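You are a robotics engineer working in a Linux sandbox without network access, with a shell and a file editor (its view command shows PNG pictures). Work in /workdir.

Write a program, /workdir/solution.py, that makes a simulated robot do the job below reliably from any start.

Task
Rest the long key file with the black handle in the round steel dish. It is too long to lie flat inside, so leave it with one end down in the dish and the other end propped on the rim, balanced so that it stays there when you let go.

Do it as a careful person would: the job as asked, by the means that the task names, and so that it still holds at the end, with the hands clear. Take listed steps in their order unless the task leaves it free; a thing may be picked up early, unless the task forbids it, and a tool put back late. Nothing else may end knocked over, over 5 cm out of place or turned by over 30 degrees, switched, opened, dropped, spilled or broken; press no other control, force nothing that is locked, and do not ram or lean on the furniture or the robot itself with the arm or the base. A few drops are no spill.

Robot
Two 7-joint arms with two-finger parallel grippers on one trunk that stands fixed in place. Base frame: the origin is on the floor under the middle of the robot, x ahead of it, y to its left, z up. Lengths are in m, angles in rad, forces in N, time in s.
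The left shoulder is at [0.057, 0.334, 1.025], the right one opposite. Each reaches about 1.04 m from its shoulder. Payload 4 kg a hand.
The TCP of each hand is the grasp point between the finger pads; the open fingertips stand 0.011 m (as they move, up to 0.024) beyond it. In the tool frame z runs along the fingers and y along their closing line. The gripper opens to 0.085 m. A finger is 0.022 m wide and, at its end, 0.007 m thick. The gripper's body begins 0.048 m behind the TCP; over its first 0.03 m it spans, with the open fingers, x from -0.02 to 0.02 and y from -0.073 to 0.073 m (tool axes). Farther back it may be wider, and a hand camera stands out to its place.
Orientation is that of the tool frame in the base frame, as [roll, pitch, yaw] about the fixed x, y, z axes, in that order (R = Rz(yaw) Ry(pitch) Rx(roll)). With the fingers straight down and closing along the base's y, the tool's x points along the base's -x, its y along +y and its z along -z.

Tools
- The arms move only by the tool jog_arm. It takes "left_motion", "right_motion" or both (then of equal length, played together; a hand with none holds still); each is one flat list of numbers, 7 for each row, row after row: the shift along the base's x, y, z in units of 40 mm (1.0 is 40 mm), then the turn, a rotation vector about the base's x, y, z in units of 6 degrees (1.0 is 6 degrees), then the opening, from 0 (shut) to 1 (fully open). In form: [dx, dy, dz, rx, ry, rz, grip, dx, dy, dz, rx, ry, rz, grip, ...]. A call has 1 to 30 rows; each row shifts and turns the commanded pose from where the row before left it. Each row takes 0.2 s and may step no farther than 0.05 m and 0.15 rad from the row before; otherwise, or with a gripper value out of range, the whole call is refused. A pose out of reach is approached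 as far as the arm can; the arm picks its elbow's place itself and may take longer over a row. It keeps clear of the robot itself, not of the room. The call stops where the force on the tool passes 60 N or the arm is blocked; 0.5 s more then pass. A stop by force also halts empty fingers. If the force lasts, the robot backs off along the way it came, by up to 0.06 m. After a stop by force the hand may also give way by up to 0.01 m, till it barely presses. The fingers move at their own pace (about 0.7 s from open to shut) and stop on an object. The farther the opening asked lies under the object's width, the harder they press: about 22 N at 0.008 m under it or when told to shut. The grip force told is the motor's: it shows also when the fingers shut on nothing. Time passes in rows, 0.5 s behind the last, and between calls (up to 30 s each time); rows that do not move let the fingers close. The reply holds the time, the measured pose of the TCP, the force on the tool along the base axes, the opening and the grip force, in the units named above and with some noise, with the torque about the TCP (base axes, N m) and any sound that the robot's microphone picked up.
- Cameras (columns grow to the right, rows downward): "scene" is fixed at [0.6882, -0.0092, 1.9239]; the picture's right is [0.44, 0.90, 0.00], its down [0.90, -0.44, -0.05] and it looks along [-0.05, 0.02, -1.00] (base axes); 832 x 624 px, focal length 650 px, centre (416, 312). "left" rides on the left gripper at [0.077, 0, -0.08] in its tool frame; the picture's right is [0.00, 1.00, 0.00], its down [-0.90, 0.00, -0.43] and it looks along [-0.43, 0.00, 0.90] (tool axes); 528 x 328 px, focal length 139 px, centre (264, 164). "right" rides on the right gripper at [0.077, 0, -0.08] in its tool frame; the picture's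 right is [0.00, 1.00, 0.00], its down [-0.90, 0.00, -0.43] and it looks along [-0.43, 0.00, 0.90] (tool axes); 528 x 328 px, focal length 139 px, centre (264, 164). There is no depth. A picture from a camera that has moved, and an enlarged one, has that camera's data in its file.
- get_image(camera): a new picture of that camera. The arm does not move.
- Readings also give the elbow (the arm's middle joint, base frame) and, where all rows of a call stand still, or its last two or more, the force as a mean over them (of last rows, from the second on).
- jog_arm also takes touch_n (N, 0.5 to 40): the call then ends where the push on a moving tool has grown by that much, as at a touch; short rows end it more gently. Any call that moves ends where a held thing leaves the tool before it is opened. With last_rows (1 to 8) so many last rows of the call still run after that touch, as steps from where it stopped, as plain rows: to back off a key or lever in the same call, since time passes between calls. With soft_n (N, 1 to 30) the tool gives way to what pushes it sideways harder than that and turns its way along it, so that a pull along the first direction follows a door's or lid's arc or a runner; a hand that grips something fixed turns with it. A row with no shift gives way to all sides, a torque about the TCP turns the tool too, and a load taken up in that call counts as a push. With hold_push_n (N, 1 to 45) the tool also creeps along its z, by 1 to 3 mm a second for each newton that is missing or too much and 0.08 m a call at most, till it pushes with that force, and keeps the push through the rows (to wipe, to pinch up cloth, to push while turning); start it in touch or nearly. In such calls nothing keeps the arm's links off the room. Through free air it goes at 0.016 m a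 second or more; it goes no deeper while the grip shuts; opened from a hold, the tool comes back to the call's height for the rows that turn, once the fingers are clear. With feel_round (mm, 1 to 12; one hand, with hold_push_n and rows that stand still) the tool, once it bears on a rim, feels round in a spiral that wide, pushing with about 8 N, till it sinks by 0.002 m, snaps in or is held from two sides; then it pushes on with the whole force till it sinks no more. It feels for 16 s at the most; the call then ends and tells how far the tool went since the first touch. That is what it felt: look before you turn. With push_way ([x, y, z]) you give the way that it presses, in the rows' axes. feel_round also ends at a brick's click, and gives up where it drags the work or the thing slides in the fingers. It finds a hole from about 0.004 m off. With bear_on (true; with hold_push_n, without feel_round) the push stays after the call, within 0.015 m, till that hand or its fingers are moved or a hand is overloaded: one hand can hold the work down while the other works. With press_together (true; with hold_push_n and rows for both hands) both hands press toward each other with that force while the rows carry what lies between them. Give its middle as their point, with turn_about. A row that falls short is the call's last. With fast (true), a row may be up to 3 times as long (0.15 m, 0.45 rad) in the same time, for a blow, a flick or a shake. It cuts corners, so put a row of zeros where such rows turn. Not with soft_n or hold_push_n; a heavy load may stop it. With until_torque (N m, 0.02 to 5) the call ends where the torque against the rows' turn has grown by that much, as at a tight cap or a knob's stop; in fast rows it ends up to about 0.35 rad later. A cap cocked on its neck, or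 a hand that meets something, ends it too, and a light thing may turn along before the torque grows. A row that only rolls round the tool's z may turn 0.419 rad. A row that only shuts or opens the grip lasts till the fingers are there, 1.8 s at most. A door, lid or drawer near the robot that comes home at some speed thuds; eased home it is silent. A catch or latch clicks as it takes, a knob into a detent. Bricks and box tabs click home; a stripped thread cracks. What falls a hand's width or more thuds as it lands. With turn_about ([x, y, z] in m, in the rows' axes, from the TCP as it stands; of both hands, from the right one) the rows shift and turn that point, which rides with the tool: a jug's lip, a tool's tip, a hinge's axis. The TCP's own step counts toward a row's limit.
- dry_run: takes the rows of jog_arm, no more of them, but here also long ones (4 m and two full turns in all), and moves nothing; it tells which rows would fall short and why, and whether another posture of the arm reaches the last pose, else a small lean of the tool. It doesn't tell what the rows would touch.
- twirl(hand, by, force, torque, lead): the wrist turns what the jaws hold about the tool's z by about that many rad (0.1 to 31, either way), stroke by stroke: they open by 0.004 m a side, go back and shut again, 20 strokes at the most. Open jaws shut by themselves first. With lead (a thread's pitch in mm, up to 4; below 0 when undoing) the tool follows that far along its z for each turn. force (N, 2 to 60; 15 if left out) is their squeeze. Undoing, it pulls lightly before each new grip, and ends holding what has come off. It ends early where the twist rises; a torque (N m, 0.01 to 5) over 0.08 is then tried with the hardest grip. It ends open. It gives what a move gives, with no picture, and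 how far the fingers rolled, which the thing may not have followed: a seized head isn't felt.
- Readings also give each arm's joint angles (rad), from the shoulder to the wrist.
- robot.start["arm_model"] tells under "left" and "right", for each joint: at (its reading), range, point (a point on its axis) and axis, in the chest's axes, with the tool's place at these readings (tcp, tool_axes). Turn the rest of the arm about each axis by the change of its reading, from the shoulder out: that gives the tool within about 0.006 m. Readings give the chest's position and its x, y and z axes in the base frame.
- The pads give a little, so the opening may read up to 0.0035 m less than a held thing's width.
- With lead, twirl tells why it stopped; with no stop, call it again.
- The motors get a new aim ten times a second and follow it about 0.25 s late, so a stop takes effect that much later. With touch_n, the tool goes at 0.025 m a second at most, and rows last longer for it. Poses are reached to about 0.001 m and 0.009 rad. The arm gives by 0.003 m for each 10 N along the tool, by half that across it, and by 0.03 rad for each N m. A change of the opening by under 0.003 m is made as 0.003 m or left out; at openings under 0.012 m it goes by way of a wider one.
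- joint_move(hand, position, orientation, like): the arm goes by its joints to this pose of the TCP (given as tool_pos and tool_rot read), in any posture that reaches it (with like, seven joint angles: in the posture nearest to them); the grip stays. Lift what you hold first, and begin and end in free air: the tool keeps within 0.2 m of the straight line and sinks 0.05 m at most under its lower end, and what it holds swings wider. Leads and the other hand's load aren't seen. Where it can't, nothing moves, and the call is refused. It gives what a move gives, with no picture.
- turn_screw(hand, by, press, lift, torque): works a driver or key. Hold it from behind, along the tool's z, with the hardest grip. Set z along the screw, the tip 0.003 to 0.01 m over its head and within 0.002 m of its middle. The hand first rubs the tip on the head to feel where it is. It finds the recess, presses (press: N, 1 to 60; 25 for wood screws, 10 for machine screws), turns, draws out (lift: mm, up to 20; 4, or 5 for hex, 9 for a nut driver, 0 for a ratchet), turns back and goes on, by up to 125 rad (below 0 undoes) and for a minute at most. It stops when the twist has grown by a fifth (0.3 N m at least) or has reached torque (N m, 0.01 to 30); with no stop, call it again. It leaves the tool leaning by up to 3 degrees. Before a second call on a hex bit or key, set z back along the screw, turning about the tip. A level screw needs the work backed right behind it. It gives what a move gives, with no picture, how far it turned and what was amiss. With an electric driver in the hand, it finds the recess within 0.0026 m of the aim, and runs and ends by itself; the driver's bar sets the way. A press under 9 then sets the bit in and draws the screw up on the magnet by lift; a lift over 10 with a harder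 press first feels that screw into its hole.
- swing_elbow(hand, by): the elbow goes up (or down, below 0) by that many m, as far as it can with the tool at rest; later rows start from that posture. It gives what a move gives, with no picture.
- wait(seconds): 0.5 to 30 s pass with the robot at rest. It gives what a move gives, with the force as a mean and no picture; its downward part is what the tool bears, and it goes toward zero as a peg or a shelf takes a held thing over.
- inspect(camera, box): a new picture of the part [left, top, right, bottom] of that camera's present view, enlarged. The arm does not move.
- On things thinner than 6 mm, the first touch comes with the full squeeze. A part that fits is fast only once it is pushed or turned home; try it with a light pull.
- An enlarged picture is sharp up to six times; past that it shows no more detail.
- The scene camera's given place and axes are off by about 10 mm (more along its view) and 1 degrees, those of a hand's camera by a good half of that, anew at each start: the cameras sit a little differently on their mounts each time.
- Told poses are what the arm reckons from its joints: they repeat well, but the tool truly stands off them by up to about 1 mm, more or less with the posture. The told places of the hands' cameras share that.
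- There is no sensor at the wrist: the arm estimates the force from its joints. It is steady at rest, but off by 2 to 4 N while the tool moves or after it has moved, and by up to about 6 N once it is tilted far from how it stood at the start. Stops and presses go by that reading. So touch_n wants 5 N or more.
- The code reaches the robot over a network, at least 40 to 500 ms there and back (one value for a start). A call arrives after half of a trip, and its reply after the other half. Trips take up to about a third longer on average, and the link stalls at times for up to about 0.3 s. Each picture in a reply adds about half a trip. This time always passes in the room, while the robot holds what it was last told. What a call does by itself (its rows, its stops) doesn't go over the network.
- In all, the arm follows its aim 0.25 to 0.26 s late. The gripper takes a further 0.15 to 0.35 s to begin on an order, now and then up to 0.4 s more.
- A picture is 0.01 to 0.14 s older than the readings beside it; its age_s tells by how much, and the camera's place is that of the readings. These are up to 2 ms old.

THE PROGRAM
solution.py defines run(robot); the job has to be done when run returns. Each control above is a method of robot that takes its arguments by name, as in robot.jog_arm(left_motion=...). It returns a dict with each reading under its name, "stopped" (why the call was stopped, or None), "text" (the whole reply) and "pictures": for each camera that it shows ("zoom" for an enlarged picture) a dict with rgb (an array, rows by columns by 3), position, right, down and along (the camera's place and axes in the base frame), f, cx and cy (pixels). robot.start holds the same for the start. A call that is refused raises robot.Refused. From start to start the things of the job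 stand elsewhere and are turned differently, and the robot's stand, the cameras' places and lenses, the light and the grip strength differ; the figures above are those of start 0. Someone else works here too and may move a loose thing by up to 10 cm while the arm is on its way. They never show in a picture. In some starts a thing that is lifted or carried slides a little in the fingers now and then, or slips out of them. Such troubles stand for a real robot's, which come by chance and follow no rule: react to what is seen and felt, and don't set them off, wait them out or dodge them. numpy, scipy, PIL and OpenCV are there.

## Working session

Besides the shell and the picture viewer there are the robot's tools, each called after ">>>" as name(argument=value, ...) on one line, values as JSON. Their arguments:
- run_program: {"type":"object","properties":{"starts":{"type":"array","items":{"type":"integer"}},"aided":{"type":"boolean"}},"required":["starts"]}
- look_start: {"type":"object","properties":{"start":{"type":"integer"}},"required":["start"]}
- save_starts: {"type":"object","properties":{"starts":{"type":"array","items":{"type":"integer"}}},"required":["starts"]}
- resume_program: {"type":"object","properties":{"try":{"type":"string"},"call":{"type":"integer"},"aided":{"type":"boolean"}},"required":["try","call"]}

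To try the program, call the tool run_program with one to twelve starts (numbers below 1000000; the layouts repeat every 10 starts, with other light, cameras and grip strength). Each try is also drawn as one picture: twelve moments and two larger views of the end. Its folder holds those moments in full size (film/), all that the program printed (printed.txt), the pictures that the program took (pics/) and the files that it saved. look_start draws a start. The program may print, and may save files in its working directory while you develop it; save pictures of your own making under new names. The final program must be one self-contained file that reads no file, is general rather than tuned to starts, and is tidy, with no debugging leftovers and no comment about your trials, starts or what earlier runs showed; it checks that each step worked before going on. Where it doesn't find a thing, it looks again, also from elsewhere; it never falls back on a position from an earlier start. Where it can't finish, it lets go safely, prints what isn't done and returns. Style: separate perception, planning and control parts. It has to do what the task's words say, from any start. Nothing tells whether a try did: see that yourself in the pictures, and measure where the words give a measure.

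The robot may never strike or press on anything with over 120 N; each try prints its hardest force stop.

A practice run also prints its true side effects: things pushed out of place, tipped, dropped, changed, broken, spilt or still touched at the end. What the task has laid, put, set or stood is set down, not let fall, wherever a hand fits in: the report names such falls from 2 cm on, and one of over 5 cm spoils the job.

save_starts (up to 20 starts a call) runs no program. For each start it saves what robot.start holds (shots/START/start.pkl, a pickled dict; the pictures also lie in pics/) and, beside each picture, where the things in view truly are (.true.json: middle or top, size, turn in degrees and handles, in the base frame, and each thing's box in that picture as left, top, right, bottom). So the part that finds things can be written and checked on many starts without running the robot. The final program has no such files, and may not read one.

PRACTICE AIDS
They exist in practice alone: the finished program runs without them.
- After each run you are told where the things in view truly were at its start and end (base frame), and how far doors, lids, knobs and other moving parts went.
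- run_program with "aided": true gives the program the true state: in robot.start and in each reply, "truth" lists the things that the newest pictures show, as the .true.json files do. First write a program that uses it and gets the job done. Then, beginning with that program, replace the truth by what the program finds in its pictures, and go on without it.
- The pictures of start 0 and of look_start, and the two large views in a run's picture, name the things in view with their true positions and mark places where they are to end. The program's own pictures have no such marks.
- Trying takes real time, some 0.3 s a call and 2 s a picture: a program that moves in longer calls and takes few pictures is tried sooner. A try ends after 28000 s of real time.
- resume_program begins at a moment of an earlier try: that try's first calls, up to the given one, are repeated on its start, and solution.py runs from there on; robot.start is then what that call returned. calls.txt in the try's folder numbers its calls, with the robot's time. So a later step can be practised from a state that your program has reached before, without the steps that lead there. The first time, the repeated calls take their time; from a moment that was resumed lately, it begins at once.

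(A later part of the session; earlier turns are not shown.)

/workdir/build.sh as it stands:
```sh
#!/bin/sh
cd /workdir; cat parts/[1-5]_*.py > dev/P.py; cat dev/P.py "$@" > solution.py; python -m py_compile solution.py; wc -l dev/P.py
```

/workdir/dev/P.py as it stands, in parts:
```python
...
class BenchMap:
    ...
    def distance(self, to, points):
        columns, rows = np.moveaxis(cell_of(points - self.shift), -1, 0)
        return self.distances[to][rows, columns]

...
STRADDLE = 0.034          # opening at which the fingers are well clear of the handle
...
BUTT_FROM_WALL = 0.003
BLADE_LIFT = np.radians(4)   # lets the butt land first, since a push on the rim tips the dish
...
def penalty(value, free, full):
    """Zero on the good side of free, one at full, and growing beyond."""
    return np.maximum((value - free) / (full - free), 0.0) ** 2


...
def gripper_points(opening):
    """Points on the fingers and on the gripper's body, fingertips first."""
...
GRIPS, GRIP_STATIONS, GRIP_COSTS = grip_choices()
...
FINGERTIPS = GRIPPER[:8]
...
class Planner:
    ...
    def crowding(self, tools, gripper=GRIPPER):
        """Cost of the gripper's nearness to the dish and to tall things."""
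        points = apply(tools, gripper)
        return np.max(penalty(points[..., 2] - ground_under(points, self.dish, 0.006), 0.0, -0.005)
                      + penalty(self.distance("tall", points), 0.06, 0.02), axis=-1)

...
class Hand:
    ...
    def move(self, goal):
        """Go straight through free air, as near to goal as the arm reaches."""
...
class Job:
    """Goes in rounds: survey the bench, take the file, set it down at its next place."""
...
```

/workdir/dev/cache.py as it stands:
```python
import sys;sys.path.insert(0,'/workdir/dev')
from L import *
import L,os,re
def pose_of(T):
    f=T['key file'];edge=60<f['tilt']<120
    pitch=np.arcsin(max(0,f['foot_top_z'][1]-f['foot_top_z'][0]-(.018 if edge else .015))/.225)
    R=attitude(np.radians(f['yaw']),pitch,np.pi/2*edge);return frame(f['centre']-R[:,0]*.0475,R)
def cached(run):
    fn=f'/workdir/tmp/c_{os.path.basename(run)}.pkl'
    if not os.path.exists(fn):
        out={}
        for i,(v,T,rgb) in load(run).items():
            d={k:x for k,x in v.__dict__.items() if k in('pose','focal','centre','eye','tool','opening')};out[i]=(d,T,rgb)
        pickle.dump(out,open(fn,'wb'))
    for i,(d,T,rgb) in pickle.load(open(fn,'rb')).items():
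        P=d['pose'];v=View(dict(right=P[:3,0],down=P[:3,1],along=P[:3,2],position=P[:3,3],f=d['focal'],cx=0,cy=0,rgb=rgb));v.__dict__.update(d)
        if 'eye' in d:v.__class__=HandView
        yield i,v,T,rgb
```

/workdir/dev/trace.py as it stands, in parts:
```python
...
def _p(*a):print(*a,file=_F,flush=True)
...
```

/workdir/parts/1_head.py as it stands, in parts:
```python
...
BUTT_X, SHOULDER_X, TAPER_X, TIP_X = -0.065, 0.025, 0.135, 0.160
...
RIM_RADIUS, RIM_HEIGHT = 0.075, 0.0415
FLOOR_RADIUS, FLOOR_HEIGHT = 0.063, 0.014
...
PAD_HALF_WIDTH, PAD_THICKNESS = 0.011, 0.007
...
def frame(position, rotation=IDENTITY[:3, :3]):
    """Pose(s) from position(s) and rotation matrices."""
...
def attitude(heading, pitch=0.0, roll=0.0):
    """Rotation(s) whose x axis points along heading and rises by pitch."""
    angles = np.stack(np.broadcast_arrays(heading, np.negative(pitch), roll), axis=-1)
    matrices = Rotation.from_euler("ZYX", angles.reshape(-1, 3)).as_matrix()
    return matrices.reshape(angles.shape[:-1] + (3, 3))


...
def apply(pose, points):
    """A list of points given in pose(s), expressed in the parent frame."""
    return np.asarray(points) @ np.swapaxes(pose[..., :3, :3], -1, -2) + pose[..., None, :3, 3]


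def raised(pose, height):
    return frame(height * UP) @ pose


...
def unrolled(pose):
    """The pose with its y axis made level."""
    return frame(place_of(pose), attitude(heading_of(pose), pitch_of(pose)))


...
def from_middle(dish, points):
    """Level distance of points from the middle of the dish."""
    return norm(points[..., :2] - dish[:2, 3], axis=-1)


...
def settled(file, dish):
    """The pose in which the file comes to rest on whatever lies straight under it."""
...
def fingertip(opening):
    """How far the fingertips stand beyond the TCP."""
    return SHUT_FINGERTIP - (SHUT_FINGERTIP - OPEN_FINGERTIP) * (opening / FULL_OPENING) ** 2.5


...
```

```bash
cd /workdir && python - <<'E'
import sys;sys.path.insert(0,'dev');from sub import sub
sub(3,'''def straddle_for(grip):
    """Opening with which the fingers go down round the file; wider where they stand askew."""
    sine, cosine = np.abs(grip[:2, 1])
    return STRADDLE / cosine + 2 * PAD_HALF_WIDTH * sine
''','''def skew_of(grip):
    """By how much the file swivels into line with the fingers as they shut."""
    return np.arctan(-grip[0, 1] / grip[1, 1])


def straddle_for(skew):
    """Opening with which the fingers go down round the file; wider where they stand askew."""
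    return STRADDLE / np.cos(skew) + 2 * PAD_HALF_WIDTH * abs(np.sin(skew))
''',
'''        swivel = frame([0, 0, 0], attitude(skew))
        tools, gripper = self.lying @ swivel @ GRIPS, gripper_points(straddle_for(swivel))
''','''        tools, gripper = self.lying @ turned(skew) @ GRIPS, gripper_points(straddle_for(skew))
''',
'''            swept = file_axis(self.lying @ frame([0, 0, 0], attitude(np.linspace(0, skew, 6))), 16)
            room = np.minimum(near_map.distance("things", swept), from_middle(self.dish, swept) - RIM_RADIUS)
''','''            swept = file_axis(self.lying @ turned(np.linspace(0, skew, 6)), 16)
            room = np.minimum(near_map.distance("things", swept),
                              from_middle(self.dish, swept) - RIM_RADIUS)
''',
'grip=swivel @ transfer.grip','grip=turned(skew) @ transfer.grip')
sub(1,'''def place_of(pose):''','''def turned(heading, pitch=0.0, roll=0.0):
    """The same rotation(s) as pose(s)."""
    return frame(np.zeros(3), attitude(heading, pitch, roll))


def place_of(pose):''')
sub(2,'file @ frame([0, 0, 0], attitude(0, 0, roll))','file @ turned(0, 0, roll)')
sub(5,'straddle_for(transfer.grip)','straddle_for(skew_of(transfer.grip))',
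'''        self.in_hand = inv(hand.pose) @ self.file
''','''        self.in_hand = inv(hand.pose) @ unrolled(self.file) @ turned(skew_of(grip)) @ roll_of(self.file)
''')
sub(1,'''def file_axis(pose, count=2):''','''def roll_of(pose):
    """The turn that takes the unrolled pose back to the pose."""
    return inv(unrolled(pose)) @ pose


def file_axis(pose, count=2):''',
'rest @ inv(unrolled(file)) @ file','rest @ roll_of(file)')
sub(2,'file_axis(file), inv(unrolled(file)) @ file','file_axis(file), roll_of(file)',
'''    upright = unrolled(expected)
    roll = inv(upright) @ expected
''','''    upright, roll = unrolled(expected), roll_of(expected)
''')
sub(3,'''    roll = inv(unrolled(file)) @ file
    rest = unrolled(settled(dish @ frame([BUTT_FROM_WALL - FLOOR_RADIUS - BUTT_X, 0, 0]) @ roll, dish))
    rest = rest @ frame([BUTT_X, 0, 0], attitude(0, BLADE_LIFT)) @ frame([-BUTT_X, 0, 0])
''','''    rest = settled(dish @ frame([BUTT_FROM_WALL - FLOOR_RADIUS - BUTT_X, 0, 0]) @ roll_of(file), dish)
    rest = unrolled(rest) @ frame([BUTT_X, 0, 0], attitude(0, BLADE_LIFT)) @ frame([-BUTT_X, 0, 0])
''')
E
./build.sh dev/trace.py; awk 'length>106{print FILENAME": "FNR": "length}' parts/*.py; cat dev/trace.py; cat dev/inject4.py; cat dev/t_layouts.py; cat dev/summ.py; ls runs | tail -5
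```

```text
1209 dev/P.py
parts/3_planning.py: 210: 107


# ---- development tracing (never part of the final file) ----
import pickle as _pk
np.set_printoptions(precision=1,suppress=True,linewidth=200)
_LOG=[];_T={};_F=open('trace.txt','w');_S=[]
def _p(*a):print(*a,file=_F,flush=True)
class _Proxy:
    def __init__(s,r):s._r=r;s.start=r.start;s.Refused=r.Refused;_LOG.append(('start',{},r.start))
    def __getattr__(s,n):
        def f(**k):
            try:r=getattr(s._r,n)(**k)
            except s._r.Refused as e:_p('REFUSED',n,e);raise
            _LOG.append((n,k,r))
            if r.get('pictures'):
                _T.clear();_T.update({t['name']:t for t in r.get('truth') or []})
            if n in('jog_arm','joint_move'):
                h=k.get('hand') or ('left' if 'left_motion' in k else 'right')
                _p(len(_LOG)-1,' ',n[:3],h[0],len(k.get(h+'_motion',[]))//7,'T' if 'touch_n' in k else '','t',r['t'],r[h+'_tool_pos'],'w',r[h+'_width'],r[h+'_grip_force'],'F',r[h+'_wrist_force'],'q',np.array(r[h+'_joint angles']),(r['stopped'] or '')[:110])
            return r
        return f
_bp=best_pose
def best_pose(fits,least):
    fits=sorted(fits,reverse=True);out=[]
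    for f in fits:
        if all(norm(place_of(f.pose)-place_of(o.pose))>.02 for o in out):out.append(f)
    _S[:]=[round(float(f.support),2) for f in out[:2]];return _bp(fits,least)
def _wrap(fn,name):
    def g(view,*a):
        p=fn(view,*a);t=_T.get(name);o=[len(_LOG)-1,'*',fn.__name__,type(view).__name__,_S]
        if p is not None:
            c=file_axis(p).mean(0) if name=='key file' else place_of(p)+.021*UP
            o+=[c*1e3,np.degrees([heading_of(p),pitch_of(p)]),'' if abs(p[2,2])>.7 else 'EDGE']
            if t:o+=['ERR',(c-t['centre'])*1e3]
        if t:o+=['true',t['centre'],t['yaw'],t['tilt'],t['foot_top_z']]
        _p(*o);return p
    return g
find_file=_wrap(find_file,'key file');find_held_file=_wrap(find_held_file,'key file');find_dish=_wrap(find_dish,'steel parts dish')
_fm=fit_mount
def fit_mount(*a):
    f=_fm(*a);_p('* mount',round(f.support,2),place_of(f.pose)*1e3);return f
_ch=cheapest
def cheapest(ts):
    t=_ch(ts)
    if t:
        g=t.grip;_p(f"* plan {t.side} c={t.cost:.2f} s={np.sign(g[0,0]):.0f} lean={np.degrees(pitch_of(g)):.1f} k={np.degrees(np.arcsin(g[0,1])):.0f} tip={apply(g,[[0,0,.024]])[0]*1e3} -> {'DISH' if t.into_dish else 'spot'} {place_of(t.target)*1e3} {np.degrees(heading_of(t.target)):.0f}")
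    return t
_si=Setback.__init__
def _init(s,m):_p('* SETBACK',m);_si(s,m)
Setback.__init__=_init
_perform=Job.perform
def _pf(s):
    try:return _perform(s)
    finally:_p('* touches',np.array(s.touch_heights)*1e3,'shift',s.scene_shift*1e3)
Job.perform=_pf
_run=run
def run(robot):
    try:_run(_Proxy(robot))
    finally:_pk.dump(_LOG,open('log.pkl','wb'))


# ---- staged new layouts (development only) ----
def _run(robot):
    rng=np.random.default_rng(int(robot.start['pictures']['scene']['rgb'][:9].sum()));job=Job(robot);N=4
    for k in range(N):
        trouble=job.perform();job.use(None);f,d=_T['key file'],_T['steel parts dish']
        _p('* STAGED RESULT',trouble,round(float(norm(np.subtract(f['centre'],d['centre'])[:2])),3),f['centre'][2],'\n* STAGED @')
        if k==N-1 or trouble:break
        job.laid=False;job.grasp(job.poise());h=job.hand;job.carry_over(unrolled(job.held_file));job.update_held_file();D=job.map.distance
        for n in range(20000):
            if n%300==0:a=rng.uniform(-np.pi,np.pi)
            tg=frame([rng.uniform(.5,.85),rng.uniform(-.05,.5),.8575],attitude(a));ln=file_axis(tg,12)
            if D('edge',ln).min()>.02 and D('edge',ln[:5]).min()>.04 and D('things',ln).min()>.016 and from_middle(job.dish,ln).min()>.2 and h.arm.strain(job.tool_for(tg))<1.2:break
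        job.carry_over(tg);job.lower(Transfer(0,h.side,None,tg,False));h.set_opening(STRADDLE);job.use(None)
        c=place_of(job.dish);h=job.hands['right'];G=frame([0,0,.02],attitude(0,.3,np.pi))@frame([0,0,-.024])
        for n in range(3000):
            e=np.array([rng.uniform(.58,.9),rng.uniform(-.42,.08),c[2]]);ln=np.linspace(c,e,12)
            if norm(e-c)>.06 and D('edge',e)>.09 and D('things',ln[3:]).min()>.088 and norm(file_axis(tg,9)-e,axis=1).min()>.14 and h.arm.strain(frame(e+.05*(e-c)/norm(e-c))@G)<1:
                job.use(h);h.opening=0.;h.move_over(frame(c)@G,.08);h.feel_to(frame(c)@G);u=(e-c)/norm(e-c)
                h.follow(h.path_to(frame(e+.053*u)@G,.006));h.move(frame(e)@G);job.use(None);break
        job.scene_view();_p('* STAGED',_T['key file']['centre'][:2],_T['key file']['yaw'],_T['steel parts dish']['centre'][:2])
        hands=job.hands;job=Job(robot);job.hands=hands
import sys;sys.path.insert(0,'/workdir/dev')
from cache import *
from multiprocessing import Pool
cv2.setNumThreads(1)
DR=[(.68,-.16),(.73,-.11),(.73,-.16),(.68,-.16),(.73,-.16),(.78,-.16),(.73,-.16),(.73,-.16),(.68,-.16),(.78,-.16)]
def job(k):
    rng=np.random.default_rng(k);run=f'runs/010_start1{k}';st=pickle.load(open(run+'/log.pkl','rb'))[0][2];A=[Arm(st,h) for h in('left','right')]
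    v=next(v for i,v,T,rgb in cached(run));D=find_dish(v,.85);m=BenchMap(v,find_file(v,D),D);out=[]
    while len(out)<16:
        c=np.array([*(DR[k]+rng.uniform([-.14,.05],[.16,.68])),.8575]);R=attitude(rng.uniform(-np.pi,np.pi));f=frame(c-.0475*R[:,0],R);ln=file_axis(f,12)
        d=frame([*(DR[k]+rng.uniform([-.1,-.22],[.18,.2])),.85])
        if m.distance('edge',ln).min()<.01 or m.distance('things',ln).min()<.008 or from_middle(d,ln).min()<.13 or m.distance('things',place_of(d))<.06:continue
        s=f'{k} file {np.round(c[:2],2).tolist()} {np.degrees(heading_of(f)):.0f} dish {np.round(d[:2,3],2).tolist()}';worst=0
        for n in range(5):
            t=Planner(A,m,f,d,n).for_lying_file(m,[])
            if t is None:s+=' NONE';worst=999;break
            g=t.grip;worst=max(worst,t.cost);s+=f" | {t.side[0]}{'-' if g[0,0]<0 else ''}{np.degrees(pitch_of(g)):.0f}/{apply(g,[[0,0,.024]])[0,0]*1e3:.0f} k{np.degrees(np.arcsin(g[0,1])):.0f} c{t.cost:.1f}"
            if t.into_dish:break
            f=t.target
        out.append((worst,n,s))
    return out
R=sorted(sum(Pool(2).map(job,range(10)),[]),reverse=True)
print(np.bincount([r[1] for r in R]),np.percentile([r[0] for r in R],[50,90,97]))
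for r in R[:14]:print(r[2])
import sys,re,glob,numpy as np
for run in sys.argv[1:]:
    L=open(run+'/trace.txt').read().split('\n');S={};tips=[];o=[]
    for l in L:
        m=re.search(r'\* (find_\w+) (\w+) \[([\d.]*)',l)
        if m:S.setdefault(m[1][5:9]+m[2][0],[]).append(float(m[3] or 0))
        m=re.search(r'plan (\w)\w+ c=(\S+) s=(\S+) lean=(\S+)(?: k=(\S+))? tip=\[(.*?)\] -> (\w)',l)
        if m:
            t=[float(x) for x in m[6].split()];tips.append(f"{m[1]}{'-' if m[3]=='-1' else ''}{float(m[4]):.0f}/{t[0]:.0f}{m[7]}{m[5] if m[5] and abs(int(m[5]))>5 else ""}")
        if 'touches' in l or 'STAGED' in l or 'SETBACK' in l or 'REFUSED' in l:o.append(l[2:90])
        m=re.search(r'mount (\S+)',l)
        if m:S.setdefault('mt',[]).append(float(m[1]))
    print(run.split('_')[1],' '.join(f'{k}={min(v)}' for k,v in S.items()),' '.join(tips),*o)
016_start55
016_start56
016_start57
016_start58
016_start59
```

```bash
cd /workdir && sed -n 210p parts/3_planning.py; cat > dev/inject5.py <<'E'


# ---- forced skew at the first grasp (development only) ----
_run0=_run
def _run(robot):
    global SKEWS
    rng=np.random.default_rng(int(robot.start['pictures']['scene']['rgb'][:9].sum()));ALL=SKEWS
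    a=rng.choice([15,30,45,45]);SKEWS=np.radians([a,-a]);_p('* STAGED skew',a)
    g=Job.grasp
    def grasp(s,grip):
        global SKEWS
        SKEWS=ALL;g(s,grip)
    Job.grasp=grasp
    _run0(robot)
E
./build.sh dev/trace.py dev/inject5.py
```

```text
        costs = GRIP_COSTS + self.crowding(tools, gripper) + np.minimum(penalty(landing, 0.008, -0.002), 1)
1209 dev/P.py
```

>>> run_program(starts=[60,61,62,63,64,65,66,67,68,69], aided=true)

```text
start 60: the program ran to its end; ended at 126 s after 54 calls; force stops 0; side effects: none; picture: runs/017_start60/film.png
truly, at the start (base frame, m): key file middle [0.735, 0.3, 0.857], turned 92.0 degrees; steel parts dish middle [0.846, -0.142, 0.871], turned -50.0 degrees
truly, at the end (base frame, m): key file middle [0.887, -0.111, 0.89], turned 38.0 degrees; steel parts dish middle [0.846, -0.142, 0.871], turned -50.0 degrees
truly, parts that move: main bench cells drawer slides from 0 (shut) to 320 (open) mm: 0 at the start, 0 to 0 on the way, 0 at the end; rekeyable cylinder plug turns from 0 (shut) to 90 (open) degrees: 0 at the start, 0 to 0 on the way, 0 at the end; rekey set button slides from 0 (shut) to 3 (open) mm: -0 at the start, -0 to -0 on the way, -0 at the end; practice cylinder plug turns from 0 (shut) to 90 (open) degrees: 0 at the start, 0 to 0 on the way, 0 at the end; main bench picks drawer slides from 0 (shut) to 320 (open) mm: 0 at the start, 0 to 0 on the way, 0 at the end; ignition plug turns from 0 (shut) to 90 (open) degrees: 0 at the start, 0 to 0 on the way, 0 at the end
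Done: the file rests with its handle in the dish and its blade on the rim.

start 61: the program ran to its end; ended at 67 s after 30 calls; force stops 0; side effects: none; picture: runs/017_start61/film.png
truly, at the start (base frame, m): key file middle [0.624, 0.425, 0.857], turned 103.0 degrees; steel parts dish middle [0.739, 0.002, 0.871], turned 5.0 degrees
truly, at the end (base frame, m): key file middle [0.789, 0.008, 0.89], turned 8.0 degrees; steel parts dish middle [0.739, 0.002, 0.871], turned 5.0 degrees
truly, parts that move: main bench cells drawer slides from 0 (shut) to 320 (open) mm: 0 at the start, 0 to 0 on the way, 0 at the end; main bench car blanks drawer slides from 0 (shut) to 320 (open) mm: 0 at the start, 0 to 0 on the way, 0 at the end; main bench picks drawer slides from 0 (shut) to 320 (open) mm: 0 at the start, 0 to 0 on the way, 0 at the end; practice cylinder plug turns from 0 (shut) to 90 (open) degrees: 0 at the start, 0 to 0 on the way, 0 at the end; ignition plug turns from 0 (shut) to 90 (open) degrees: 0 at the start, 0 to 0 on the way, 0 at the end
Done: the file rests with its handle in the dish and its blade on the rim.

start 62: the program ran to its end; ended at 74 s after 29 calls; force stops 0; side effects: none; picture: runs/017_start62/film.png
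truly, at the start (base frame, m): key file middle [0.661, 0.113, 0.857], turned 6.0 degrees; steel parts dish middle [0.705, -0.307, 0.871], turned 49.0 degrees
truly, at the end (base frame, m): key file middle [0.738, -0.267, 0.89], turned 53.0 degrees; steel parts dish middle [0.705, -0.307, 0.871], turned 49.0 degrees
truly, parts that move: main bench cells drawer slides from 0 (shut) to 320 (open) mm: 0 at the start, 0 to 0 on the way, 0 at the end; main bench picks drawer slides from 0 (shut) to 320 (open) mm: 0 at the start, 0 to 0 on the way, 0 at the end
Done: the file rests with its handle in the dish and its blade on the rim.

start 63: the program ran to its end; ended at 74 s after 29 calls; force stops 0; side effects: none; picture: runs/017_start63/film.png
truly, at the start (base frame, m): key file middle [0.63, 0.253, 0.857], turned 107.0 degrees; steel parts dish middle [0.672, -0.127, 0.871], turned 110.0 degrees; door key middle [0.698, 0.169, 0.851], turned -90.0 degrees; plug follower middle [0.688, 0.03, 0.856], turned -84.0 degrees; door key middle [0.738, 0.279, 0.851], turned -98.0 degrees; tension wrench middle [0.755, 0.042, 0.853], turned -94.0 degrees
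truly, at the end (base frame, m): key file middle [0.724, -0.134, 0.891], turned -7.0 degrees; steel parts dish middle [0.672, -0.127, 0.871], turned 110.0 degrees
truly, parts that move: main bench cells drawer slides from 0 (shut) to 320 (open) mm: 0 at the start, 0 to 0 on the way, 0 at the end; main bench picks drawer slides from 0 (shut) to 320 (open) mm: 0 at the start, 0 to 0 on the way, 0 at the end; rekeyable cylinder plug turns from 0 (shut) to 90 (open) degrees: 0 at the start, 0 to 0 on the way, 0 at the end; rekey set button slides from 0 (shut) to 3 (open) mm: -0 at the start, -0 to -0 on the way, -0 at the end; practice cylinder plug turns from 0 (shut) to 90 (open) degrees: 0 at the start, 0 to 0 on the way, 0 at the end; ignition plug turns from 0 (shut) to 90 (open) degrees: 0 at the start, 0 to 0 on the way, 0 at the end
Done: the file rests with its handle in the dish and its blade on the rim.

start 64: the program ran to its end; ended at 135 s after 58 calls; force stops 0; side effects: none; picture: runs/017_start64/film.png
truly, at the start (base frame, m): key file middle [0.652, 0.282, 0.857], turned -156.0 degrees; steel parts dish middle [0.76, -0.211, 0.871], turned -2.0 degrees
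truly, at the end (base frame, m): key file middle [0.785, -0.168, 0.89], turned 60.0 degrees; steel parts dish middle [0.76, -0.211, 0.871], turned -2.0 degrees
truly, parts that move: main bench cells drawer slides from 0 (shut) to 320 (open) mm: 0 at the start, 0 to 0 on the way, 0 at the end; rekey set button slides from 0 (shut) to 3 (open) mm: -0 at the start, -0 to -0 on the way, -0 at the end; main bench car blanks drawer slides from 0 (shut) to 320 (open) mm: 0 at the start, 0 to 0 on the way, 0 at the end; main bench picks drawer slides from 0 (shut) to 320 (open) mm: 0 at the start, 0 to 0 on the way, 0 at the end; ignition plug turns from 0 (shut) to 90 (open) degrees: 0 at the start, 0 to 0 on the way, 0 at the end
Done: the file rests with its handle in the dish and its blade on the rim.

start 65: the program ran to its end; ended at 115 s after 55 calls; force stops 0; side effects: none; picture: runs/017_start65/film.png
truly, at the start (base frame, m): key file middle [0.712, 0.287, 0.857], turned 38.0 degrees; steel parts dish middle [0.708, -0.33, 0.871], turned -167.0 degrees
truly, at the end (base frame, m): key file middle [0.745, -0.295, 0.89], turned 45.0 degrees; steel parts dish middle [0.708, -0.33, 0.871], turned -167.0 degrees
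truly, parts that move: main bench cells drawer slides from 0 (shut) to 320 (open) mm: 0 at the start, 0 to 0 on the way, 0 at the end; tweezers arm turns from 0 (shut) to 3 (open) degrees: -0 at the start, -0 to -0 on the way, -0 at the end; main bench picks drawer slides from 0 (shut) to 320 (open) mm: 0 at the start, 0 to 0 on the way, 0 at the end
Done: the file rests with its handle in the dish and its blade on the rim.

start 66: the program ran to its end; ended at 71 s after 29 calls; force stops 0; side effects: none; picture: runs/017_start66/film.png
truly, at the start (base frame, m): key file middle [0.668, 0.022, 0.857], turned -69.0 degrees; steel parts dish middle [0.631, -0.349, 0.871], turned 152.0 degrees
truly, at the end (base frame, m): key file middle [0.679, -0.369, 0.89], turned -23.0 degrees; steel parts dish middle [0.631, -0.349, 0.871], turned 152.0 degrees
truly, parts that move: main bench picks drawer slides from 0 (shut) to 320 (open) mm: 0 at the start, 0 to 0 on the way, 0 at the end; main bench cells drawer slides from 0 (shut) to 320 (open) mm: 0 at the start, 0 to 0 on the way, 0 at the end
Done: the file rests with its handle in the dish and its blade on the rim.

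start 67: the program ran to its end; ended at 132 s after 56 calls; force stops 0; side effects: none; picture: runs/017_start67/film.png
truly, at the start (base frame, m): key file middle [0.748, 0.219, 0.857], turned 178.0 degrees; steel parts dish middle [0.85, -0.178, 0.871], turned -130.0 degrees
truly, at the end (base frame, m): key file middle [0.897, -0.197, 0.89], turned -23.0 degrees; steel parts dish middle [0.85, -0.178, 0.871], turned -130.0 degrees
truly, parts that move: main bench cells drawer slides from 0 (shut) to 320 (open) mm: 0 at the start, 0 to 0 on the way, 0 at the end; main bench picks drawer slides from 0 (shut) to 320 (open) mm: 0 at the start, 0 to 0 on the way, 0 at the end; tweezers arm turns from 0 (shut) to 3 (open) degrees: -0 at the start, -0 to -0 on the way, -0 at the end
Done: the file rests with its handle in the dish and its blade on the rim.

start 68: the program ran to its end; ended at 70 s after 30 calls; force stops 0; side effects: none; picture: runs/017_start68/film.png
truly, at the start (base frame, m): key file middle [0.559, 0.116, 0.857], turned 102.0 degrees; steel parts dish middle [0.776, -0.148, 0.871], turned 26.0 degrees
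truly, at the end (base frame, m): key file middle [0.807, -0.107, 0.89], turned 53.0 degrees; steel parts dish middle [0.776, -0.148, 0.871], turned 26.0 degrees
truly, parts that move: main bench picks drawer slides from 0 (shut) to 320 (open) mm: 0 at the start, 0 to 0 on the way, 0 at the end; main bench cells drawer slides from 0 (shut) to 320 (open) mm: 0 at the start, 0 to 0 on the way, 0 at the end
Done: the file rests with its handle in the dish and its blade on the rim.

start 69: the program ran to its end; ended at 72 s after 30 calls; force stops 0; side effects: none; picture: runs/017_start69/film.png
truly, at the start (base frame, m): key file middle [0.723, 0.175, 0.857], turned 42.0 degrees; steel parts dish middle [0.691, -0.142, 0.871], turned -62.0 degrees
truly, at the end (base frame, m): key file middle [0.742, -0.142, 0.89], turned 0.0 degrees; steel parts dish middle [0.691, -0.142, 0.871], turned -62.0 degrees
truly, parts that move: main bench cells drawer slides from 0 (shut) to 320 (open) mm: 0 at the start, 0 to 0 on the way, 0 at the end; main bench picks drawer slides from 0 (shut) to 320 (open) mm: 0 at the start, 0 to 0 on the way, 0 at the end
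Done: the file rests with its handle in the dish and its blade on the rim.
```

```bash
cd /workdir && python dev/summ.py runs/017_*; grep -n "" runs/017_start63/trace.txt | cut -c1-200 | head -50
```

```text
start60 mt=0.94 dishV=0.97 fileV=0.96 fileH=0.96 heldH=0.78 dishH=0.73 l10/0s-45 l10/0s-45 l12/-1s r20/0D r20/0D r20/-0D STAGED skew 45 touches [850.3] shift [2. 6. 0.]
start61 mt=0.91 dishV=0.96 fileV=0.93 fileH=0.97 heldH=0.84 dishH=0.64 l10/0D-30 l10/0D-30 l10/1D STAGED skew 30 touches [848.5] shift [22.  8.  0.]
start62 mt=0.96 dishV=0.97 fileV=0.96 fileH=0.96 heldH=0.85 dishH=0.73 r10/-0D45 r10/-0D45 r11/1D STAGED skew 45 touches [] shift [-2.  2.  0.]
start63 mt=0.95 dishV=0.98 fileV=0.95 fileH=0.97 heldH=0.83 dishH=0.73 l10/0D-45 l10/0D-45 l11/0D STAGED skew 45 touches [] shift [ 2. 18.  0.]
start64 mt=0.94 dishV=0.95 fileV=0.97 fileH=0.87 heldH=0.83 dishH=0.76 l10/0s30 l-10/-0s-30 l-4/2s r10/0D r10/0D r11/-0D STAGED skew 30 touches [848.7] shift [18. -4.  0.]
start65 mt=0.78 dishV=0.97 fileV=0.97 fileH=0.97 heldH=0.82 dishH=0.77 l20/0s15 l20/0s15 l21/-1s r20/0D r20/0D r21/-0D STAGED skew 15 touches [849.4] shift [ 0. -2.  0.]
start66 mt=0.95 dishV=0.79 fileV=0.97 fileH=0.97 heldH=0.83 dishH=0.67 r20/0D45 r20/0D45 r21/1D STAGED skew 45 touches [] shift [12. 16.  0.]
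start67 mt=0.95 dishV=0.95 fileV=0.89 fileH=0.9 heldH=0.7 dishH=0.77 l-20/-0s15 l-20/0s-15 l-13/0s r20/0D r20/0D r21/-2D STAGED skew 15 touches [853.1] shift [-20.  12.   0.]
start68 mt=0.94 dishV=0.98 fileV=0.94 fileH=0.97 heldH=0.85 dishH=0.68 r10/0D-30 r10/0D-30 r10/2D STAGED skew 30 touches [848.] shift [-4. 10.  0.]
start69 mt=0.92 dishV=0.96 fileV=0.96 fileH=0.96 heldH=0.85 dishH=0.73 l20/0D-45 l20/0D-45 l22/-0D STAGED skew 45 touches [] shift [-20. -18.   0.]
1:* STAGED skew 45
2:* mount 0.97 [-2.2  0.5 -1.9]
3:2   joi l 0  t 8.9 [0.3301, 0.6524, 1.1651] w 0.0853 0.0 F [1.3, -0.8, -0.1] q [-0.8  0.3  0.1  1.2 -0.   1.7  0. ] 
4:* mount 0.95 [-4.7 -1.5  0.6]
5:4   joi r 0  t 17.8 [0.3299, -0.6512, 1.1646] w 0.0853 0.0 F [0.0, -1.7, -1.6] q [-0.8  0.3  0.1  1.2 -0.   1.7  0. ] 
6:5 * find_dish View [0.99, 0.18] [ 668.1 -143.2  871. ] [0. 0.]  ERR [ -3.9 -16.2   0. ] true [0.672, -0.127, 0.871] 110.0 0 [0.85, 0.892]
7:5 * find_file View [0.97] [630.  234.5 851.4] [106.5  -0.1]  ERR [ -0.  -18.5  -5.6] true [0.63, 0.253, 0.857] 107.0 0 [0.85, 0.865]
8:* plan left c=3.33 s=1 lean=10.0 k=-45 tip=[ 0.   0.  -4.1] -> DISH [ 671.9 -144.8  885.9] -22
9:6   jog l 23  t 25.5 [0.6417, 0.1845, 0.9669] w 0.0853 0.0 F [0.3, 1.7, 2.6] q [ 0.3  0.7 -0.1  1.   0.3  1.4 -1.5] 
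10:7 * find_file HandView [0.98] [629.7 252.4 856.6] [107.  -0.]  ERR [-0.3 -0.6 -0.4] true [0.63, 0.253, 0.857] 107.0 0 [0.85, 0.865]
11:* plan left c=2.86 s=1 lean=10.0 k=-45 tip=[ 0.   0.  -4.1] -> DISH [ 674.  -126.3  885.9] -15
12:8   jog l 2  t 29.0 [0.6408, 0.2034, 0.9365] w 0.0645 0.0 F [2.2, 0.1, 0.8] q [ 0.2  0.7 -0.1  1.1  0.3  1.2 -1.5] 
13:9   jog l 8 T t 31.4 [0.642, 0.2037, 0.9057] w 0.0645 0.0 F [1.4, 0.0, 2.9] q [ 0.2  0.8 -0.1  1.2  0.3  1.2 -1.5] 
14:10 * find_file HandView [0.97] [630.1 252.2 857.6] [107.   -0.1]  ERR [ 0.1 -0.8  0.6] true [0.63, 0.253, 0.857] 107.0 0 [0.85, 0.865]
15:11   jog l 1  t 34.1 [0.6423, 0.2028, 0.9073] w 0.0645 0.0 F [1.3, -0.1, 2.2] q [ 0.2  0.8 -0.1  1.2  0.3  1.2 -1.5] 
16:12   jog l 7 T t 36.3 [0.6423, 0.2025, 0.8832] w 0.0645 0.0 F [0.9, 0.2, 2.1] q [ 0.2  0.8 -0.1  1.2  0.3  1.1 -1.5] 
17:13   jog l 19 T t 40.9 [0.6424, 0.2024, 0.8687] w 0.0645 1.3 F [0.0, 0.2, 5.7] q [ 0.2  0.8 -0.1  1.2  0.3  1.1 -1.5] 
18:14   jog l 3  t 43.2 [0.6426, 0.203, 0.8753] w 0.018 39.2 F [-3.5, 1.4, 13.6] q [ 0.2  0.8 -0.1  1.2  0.3  1.1 -1.5] 
19:15   jog l 3  t 44.6 [0.6419, 0.203, 0.936] w 0.018 38.3 F [-0.3, 0.0, 0.0] q [ 0.2  0.7 -0.1  1.1  0.3  1.2 -1.5] 
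20:16 * find_held_file HandView [0.9] [666.6 248.3 916.9] [61.6 -0.7]  ERR [-0.4 -1.7 -1.1] true [0.667, 0.25, 0.918] 62.0 0 [0.91, 0.926]
21:* plan left c=0.18 s=1 lean=10.6 k=0 tip=[ 0.1  0.1 -5.1] -> DISH [ 674.1 -125.8  885.9] -8
22:17   jog l 16  t 49.2 [0.6661, -0.1243, 0.9577] w 0.018 39.2 F [0.2, 0.9, 0.3] q [ 0.6  0.9 -0.3  0.8  0.6  1.1 -0.8] 
23:18 * find_held_file HandView [0.88] [ 719.9 -131.6  953.7] [-7.4 13.9]  ERR [-1.1 -0.6  0.7] true [0.721, -0.131, 0.953] -7.0 15 [0.918, 0.989]
24:18 * find_dish HandView [0.73] [ 671.4 -127.   871. ] [0. 0.]  ERR [-0.6 -0.   0. ] true [0.672, -0.127, 0.871] 110.0 0 [0.85, 0.892]
25:19   jog l 12 T t 53.0 [0.667, -0.1264, 0.9137] w 0.018 39.1 F [-1.5, -0.4, 2.5] q [ 0.6  1.  -0.3  0.8  0.6  1.  -0.8] 
26:20 * find_held_file HandView [0.83] [ 721.2 -133.8  907.8] [-7.4 13.1]  ERR [-0.8 -0.8 -1.2] true [0.722, -0.133, 0.909] -7.0 15 [0.874, 0.945]
27:20 * find_dish HandView [0.77] [ 672. -127.  871.] [0. 0.]  ERR [-0.  0.  0.] true [0.672, -0.127, 0.871] 110.0 0 [0.85, 0.892]
28:21   jog l 6 T t 55.8 [0.6683, -0.1262, 0.9081] w 0.018 38.9 F [-0.1, -0.3, 0.7] q [ 0.6  1.  -0.3  0.9  0.6  1.  -0.9] 
29:22   jog l 26 T t 58.7 [0.6683, -0.1264, 0.9046] w 0.018 38.6 F [-0.4, -0.4, 2.0] q [ 0.6  1.  -0.3  0.8  0.6  1.  -0.9] stopped in row 10 (left hand): the force on the tool changed by as much as w
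30:23   jog l 23 T t 60.9 [0.6681, -0.1267, 0.9046] w 0.018 38.4 F [0.0, -0.2, 1.9] q [ 0.6  1.  -0.3  0.8  0.6  1.  -0.9] stopped in row 7 (left hand): the force on the tool changed by as much as was
31:24   jog l 3  t 62.7 [0.668, -0.1267, 0.9046] w 0.0341 0.1 F [0.0, -0.5, 1.2] q [ 0.6  1.  -0.3  0.9  0.6  1.  -0.9] 
32:25   jog l 4  t 64.3 [0.6675, -0.1267, 0.99] w 0.0341 0.0 F [0.4, 1.0, 1.8] q [ 0.6  0.9 -0.3  0.7  0.5  1.2 -0.8] 
33:26   jog l 30  t 71.0 [0.3382, 0.6348, 1.1613] w 0.0853 0.1 F [-0.3, -1.1, 0.5] q [-0.7  0.2  0.2  1.2 -0.   1.7  0. ] 
34:27   jog l 3  t 72.4 [0.331, 0.6524, 1.165] w 0.0853 0.2 F [1.4, -1.1, 1.6] q [-0.7  0.3  0.2  1.2 -0.1  1.7  0.1] 
35:28   joi l 0  t 73.8 [0.3297, 0.6521, 1.1651] w 0.0853 0.1 F [1.4, -0.4, 1.7] q [-0.8  0.3  0.1  1.2 -0.   1.7  0. ] 
36:29 * find_dish View [0.98, 0.2] [ 670.2 -125.2  871. ] [0. 0.]  ERR [-1.8  1.8  0. ] true [0.672, -0.127, 0.871] 110.0 0 [0.85, 0.892]
37:29 * find_file View [0.95] [ 722.1 -133.6  886.9] [-7.4  9.8]  ERR [-1.9  0.4 -4.1] true [0.724, -0.134, 0.891] -7.0 10 [0.864, 0.917]
38:* touches [] shift [ 2. 18.  0.]
```

View /workdir/runs/017_start63/film.png

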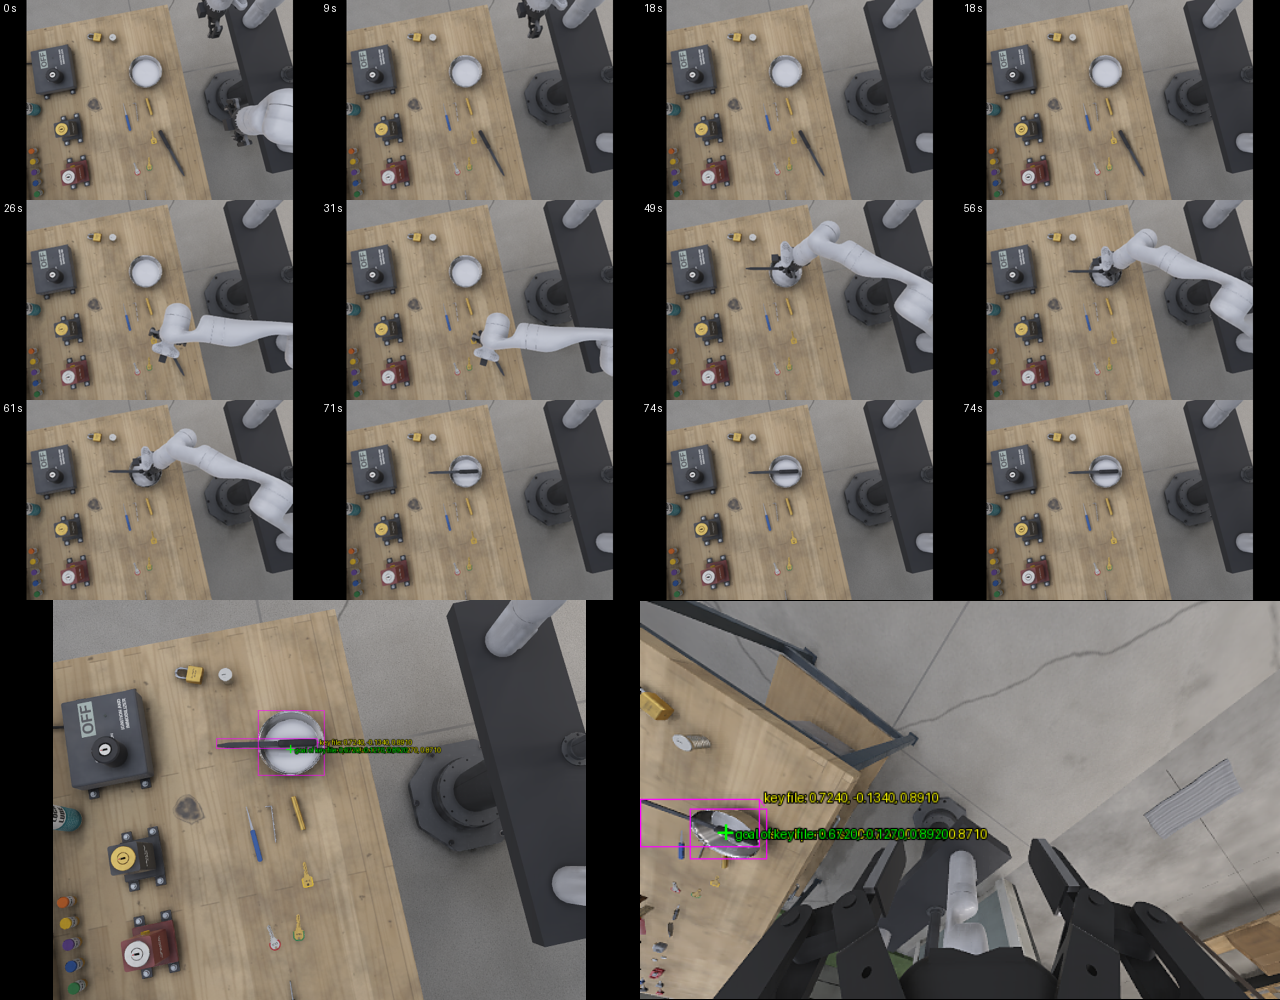

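```bash
cd /workdir && python - <<'E'
import sys;sys.path.insert(0,'dev');from sub import sub
sub(3,'''        landing = near_map.distance("things", tips).min(axis=1)
        costs = GRIP_COSTS + self.crowding(tools, gripper) + np.minimum(penalty(landing, 0.008, -0.002), 1)
''','''        landing = penalty(near_map.distance("things", tips).min(axis=1), 0.008, -0.002)
        costs = GRIP_COSTS + self.crowding(tools, gripper) + np.minimum(landing, 1)
''')
sub(5,'''        overshoot = 0.004 if self.touch_heights else 0.012
''','''        shortening = fingertip(STRADDLE) - fingertip(hand.opening)
        overshoot = shortening + (0.004 if self.touch_heights else 0.012)
''',
'''apply(hand.pose, FINGERTIPS)[:, 2].min())
            hand.move(raised(hand.pose, 0.002))
''','''apply(hand.pose, gripper_points(hand.opening))[:, 2].min())
            hand.move(raised(hand.pose, shortening + 0.002))
''')
E
./build.sh dev/trace.py dev/inject5.py; awk 'length>106{print FILENAME": "FNR": "length}' parts/*.py
```

```text
1210 dev/P.py
```

>>> run_program(starts=[62,63,66,69,70,74,77,78], aided=true)

```text
start 62: the program ran to its end; ended at 80 s after 32 calls; force stops 0; side effects: none; picture: runs/018_start62/film.png
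truly, at the start (base frame, m): key file middle [0.661, 0.113, 0.857], turned 6.0 degrees; steel parts dish middle [0.705, -0.307, 0.871], turned 49.0 degrees
truly, at the end (base frame, m): key file middle [0.736, -0.267, 0.89], turned 52.0 degrees; steel parts dish middle [0.705, -0.307, 0.871], turned 49.0 degrees
truly, parts that move: main bench cells drawer slides from 0 (shut) to 320 (open) mm: 0 at the start, 0 to 0 on the way, 0 at the end; main bench picks drawer slides from 0 (shut) to 320 (open) mm: 0 at the start, 0 to 0 on the way, 0 at the end
Done: the file rests with its handle in the dish and its blade on the rim.

start 63: the program ran to its end; ended at 76 s after 31 calls; force stops 0; side effects: none; picture: runs/018_start63/film.png
truly, at the start (base frame, m): key file middle [0.63, 0.253, 0.857], turned 107.0 degrees; steel parts dish middle [0.672, -0.127, 0.871], turned 110.0 degrees; door key middle [0.698, 0.169, 0.851], turned -90.0 degrees; plug follower middle [0.688, 0.03, 0.856], turned -84.0 degrees; door key middle [0.738, 0.279, 0.851], turned -98.0 degrees; tension wrench middle [0.755, 0.042, 0.853], turned -94.0 degrees
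truly, at the end (base frame, m): key file middle [0.724, -0.134, 0.89], turned -7.0 degrees; steel parts dish middle [0.672, -0.127, 0.871], turned 110.0 degrees
truly, parts that move: main bench cells drawer slides from 0 (shut) to 320 (open) mm: 0 at the start, 0 to 0 on the way, 0 at the end; main bench picks drawer slides from 0 (shut) to 320 (open) mm: 0 at the start, 0 to 0 on the way, 0 at the end; rekeyable cylinder plug turns from 0 (shut) to 90 (open) degrees: 0 at the start, 0 to 0 on the way, 0 at the end; rekey set button slides from 0 (shut) to 3 (open) mm: -0 at the start, -0 to -0 on the way, -0 at the end; practice cylinder plug turns from 0 (shut) to 90 (open) degrees: 0 at the start, 0 to 0 on the way, 0 at the end; ignition plug turns from 0 (shut) to 90 (open) degrees: 0 at the start, 0 to 0 on the way, 0 at the end
Done: the file rests with its handle in the dish and its blade on the rim.

start 66: the program ran to its end; ended at 74 s after 31 calls; force stops 0; side effects: none; picture: runs/018_start66/film.png
truly, at the start (base frame, m): key file middle [0.668, 0.022, 0.857], turned -69.0 degrees; steel parts dish middle [0.631, -0.349, 0.871], turned 152.0 degrees
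truly, at the end (base frame, m): key file middle [0.677, -0.368, 0.89], turned -23.0 degrees; steel parts dish middle [0.631, -0.349, 0.871], turned 152.0 degrees
truly, parts that move: main bench picks drawer slides from 0 (shut) to 320 (open) mm: 0 at the start, 0 to 0 on the way, 0 at the end; main bench cells drawer slides from 0 (shut) to 320 (open) mm: 0 at the start, 0 to 0 on the way, 0 at the end
Done: the file rests with its handle in the dish and its blade on the rim.

start 69: the program ran to its end; ended at 77 s after 33 calls; force stops 0; side effects: none; picture: runs/018_start69/film.png
truly, at the start (base frame, m): key file middle [0.723, 0.175, 0.857], turned 42.0 degrees; steel parts dish middle [0.691, -0.142, 0.871], turned -62.0 degrees
truly, at the end (base frame, m): key file middle [0.741, -0.141, 0.89], turned 0.0 degrees; steel parts dish middle [0.691, -0.142, 0.871], turned -62.0 degrees
truly, parts that move: main bench cells drawer slides from 0 (shut) to 320 (open) mm: 0 at the start, 0 to 0 on the way, 0 at the end; main bench picks drawer slides from 0 (shut) to 320 (open) mm: 0 at the start, 0 to 0 on the way, 0 at the end
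Done: the file rests with its handle in the dish and its blade on the rim.

start 70: the program ran to its end; ended at 123 s after 56 calls; force stops 0; side effects: none; picture: runs/018_start70/film.png
truly, at the start (base frame, m): key file middle [0.735, 0.3, 0.857], turned 92.0 degrees; steel parts dish middle [0.846, -0.142, 0.871], turned -50.0 degrees
truly, at the end (base frame, m): key file middle [0.887, -0.112, 0.89], turned 38.0 degrees; steel parts dish middle [0.846, -0.142, 0.871], turned -50.0 degrees
truly, parts that move: main bench cells drawer slides from 0 (shut) to 320 (open) mm: 0 at the start, 0 to 0 on the way, 0 at the end; tweezers arm turns from 0 (shut) to 3 (open) degrees: -0 at the start, -0 to -0 on the way, -0 at the end; main bench picks drawer slides from 0 (shut) to 320 (open) mm: 0 at the start, 0 to 0 on the way, 0 at the end; ignition plug turns from 0 (shut) to 90 (open) degrees: 0 at the start, 0 to 0 on the way, 0 at the end
Done: the file rests with its handle in the dish and its blade on the rim.

start 74: the program ran to its end; ended at 127 s after 54 calls; force stops 0; side effects: none; picture: runs/018_start74/film.png
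truly, at the start (base frame, m): key file middle [0.651, 0.282, 0.857], turned -156.0 degrees; steel parts dish middle [0.76, -0.211, 0.871], turned -2.0 degrees; main bench picks drawer middle [0.727, -0.156, 0.74], slid to 0.0 (shut 0.0, open 0.32)
truly, at the end (base frame, m): key file middle [0.809, -0.223, 0.89], turned -15.0 degrees; steel parts dish middle [0.76, -0.211, 0.871], turned -2.0 degrees
truly, parts that move: main bench picks drawer slides from 0 (shut) to 320 (open) mm: 0 at the start, 0 to 0 on the way, 0 at the end; main bench cells drawer slides from 0 (shut) to 320 (open) mm: 0 at the start, 0 to 0 on the way, 0 at the end; tweezers arm turns from 0 (shut) to 3 (open) degrees: -0 at the start, -0 to -0 on the way, -0 at the end; main bench car blanks drawer slides from 0 (shut) to 320 (open) mm: 0 at the start, 0 to 0 on the way, 0 at the end; practice cylinder plug turns from 0 (shut) to 90 (open) degrees: 0 at the start, 0 to 0 on the way, 0 at the end; ignition plug turns from 0 (shut) to 90 (open) degrees: 0 at the start, 0 to 0 on the way, 0 at the end
Done: the file rests with its handle in the dish and its blade on the rim.

start 77: the program ran to its end; ended at 126 s after 56 calls; force stops 0; side effects: none; picture: runs/018_start77/film.png
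truly, at the start (base frame, m): key file middle [0.748, 0.219, 0.857], turned 178.0 degrees; steel parts dish middle [0.85, -0.178, 0.871], turned -130.0 degrees
truly, at the end (base frame, m): key file middle [0.89, -0.147, 0.89], turned 37.0 degrees; steel parts dish middle [0.85, -0.178, 0.871], turned -130.0 degrees
truly, parts that move: main bench cells drawer slides from 0 (shut) to 320 (open) mm: 0 at the start, 0 to 0 on the way, 0 at the end; tweezers arm turns from 0 (shut) to 3 (open) degrees: -0 at the start, -0 to -0 on the way, -0 at the end; main bench picks drawer slides from 0 (shut) to 320 (open) mm: 0 at the start, 0 to 0 on the way, 0 at the end; rekey set button slides from 0 (shut) to 3 (open) mm: -0 at the start, -0 to -0 on the way, -0 at the end
Done: the file rests with its handle in the dish and its blade on the rim.

start 78: the program ran to its end; ended at 79 s after 31 calls; force stops 0; side effects: none; picture: runs/018_start78/film.png
truly, at the start (base frame, m): key file middle [0.559, 0.116, 0.857], turned 102.0 degrees; steel parts dish middle [0.776, -0.148, 0.871], turned 26.0 degrees
truly, at the end (base frame, m): key file middle [0.803, -0.103, 0.89], turned 60.0 degrees; steel parts dish middle [0.776, -0.148, 0.871], turned 26.0 degrees
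truly, parts that move: main bench picks drawer slides from 0 (shut) to 320 (open) mm: 0 at the start, 0 to 0 on the way, 0 at the end; main bench cells drawer slides from 0 (shut) to 320 (open) mm: 0 at the start, 0 to 0 on the way, 0 at the end; practice cylinder plug turns from 0 (shut) to 90 (open) degrees: 0 at the start, 0 to 0 on the way, 0 at the end
Done: the file rests with its handle in the dish and its blade on the rim.
```

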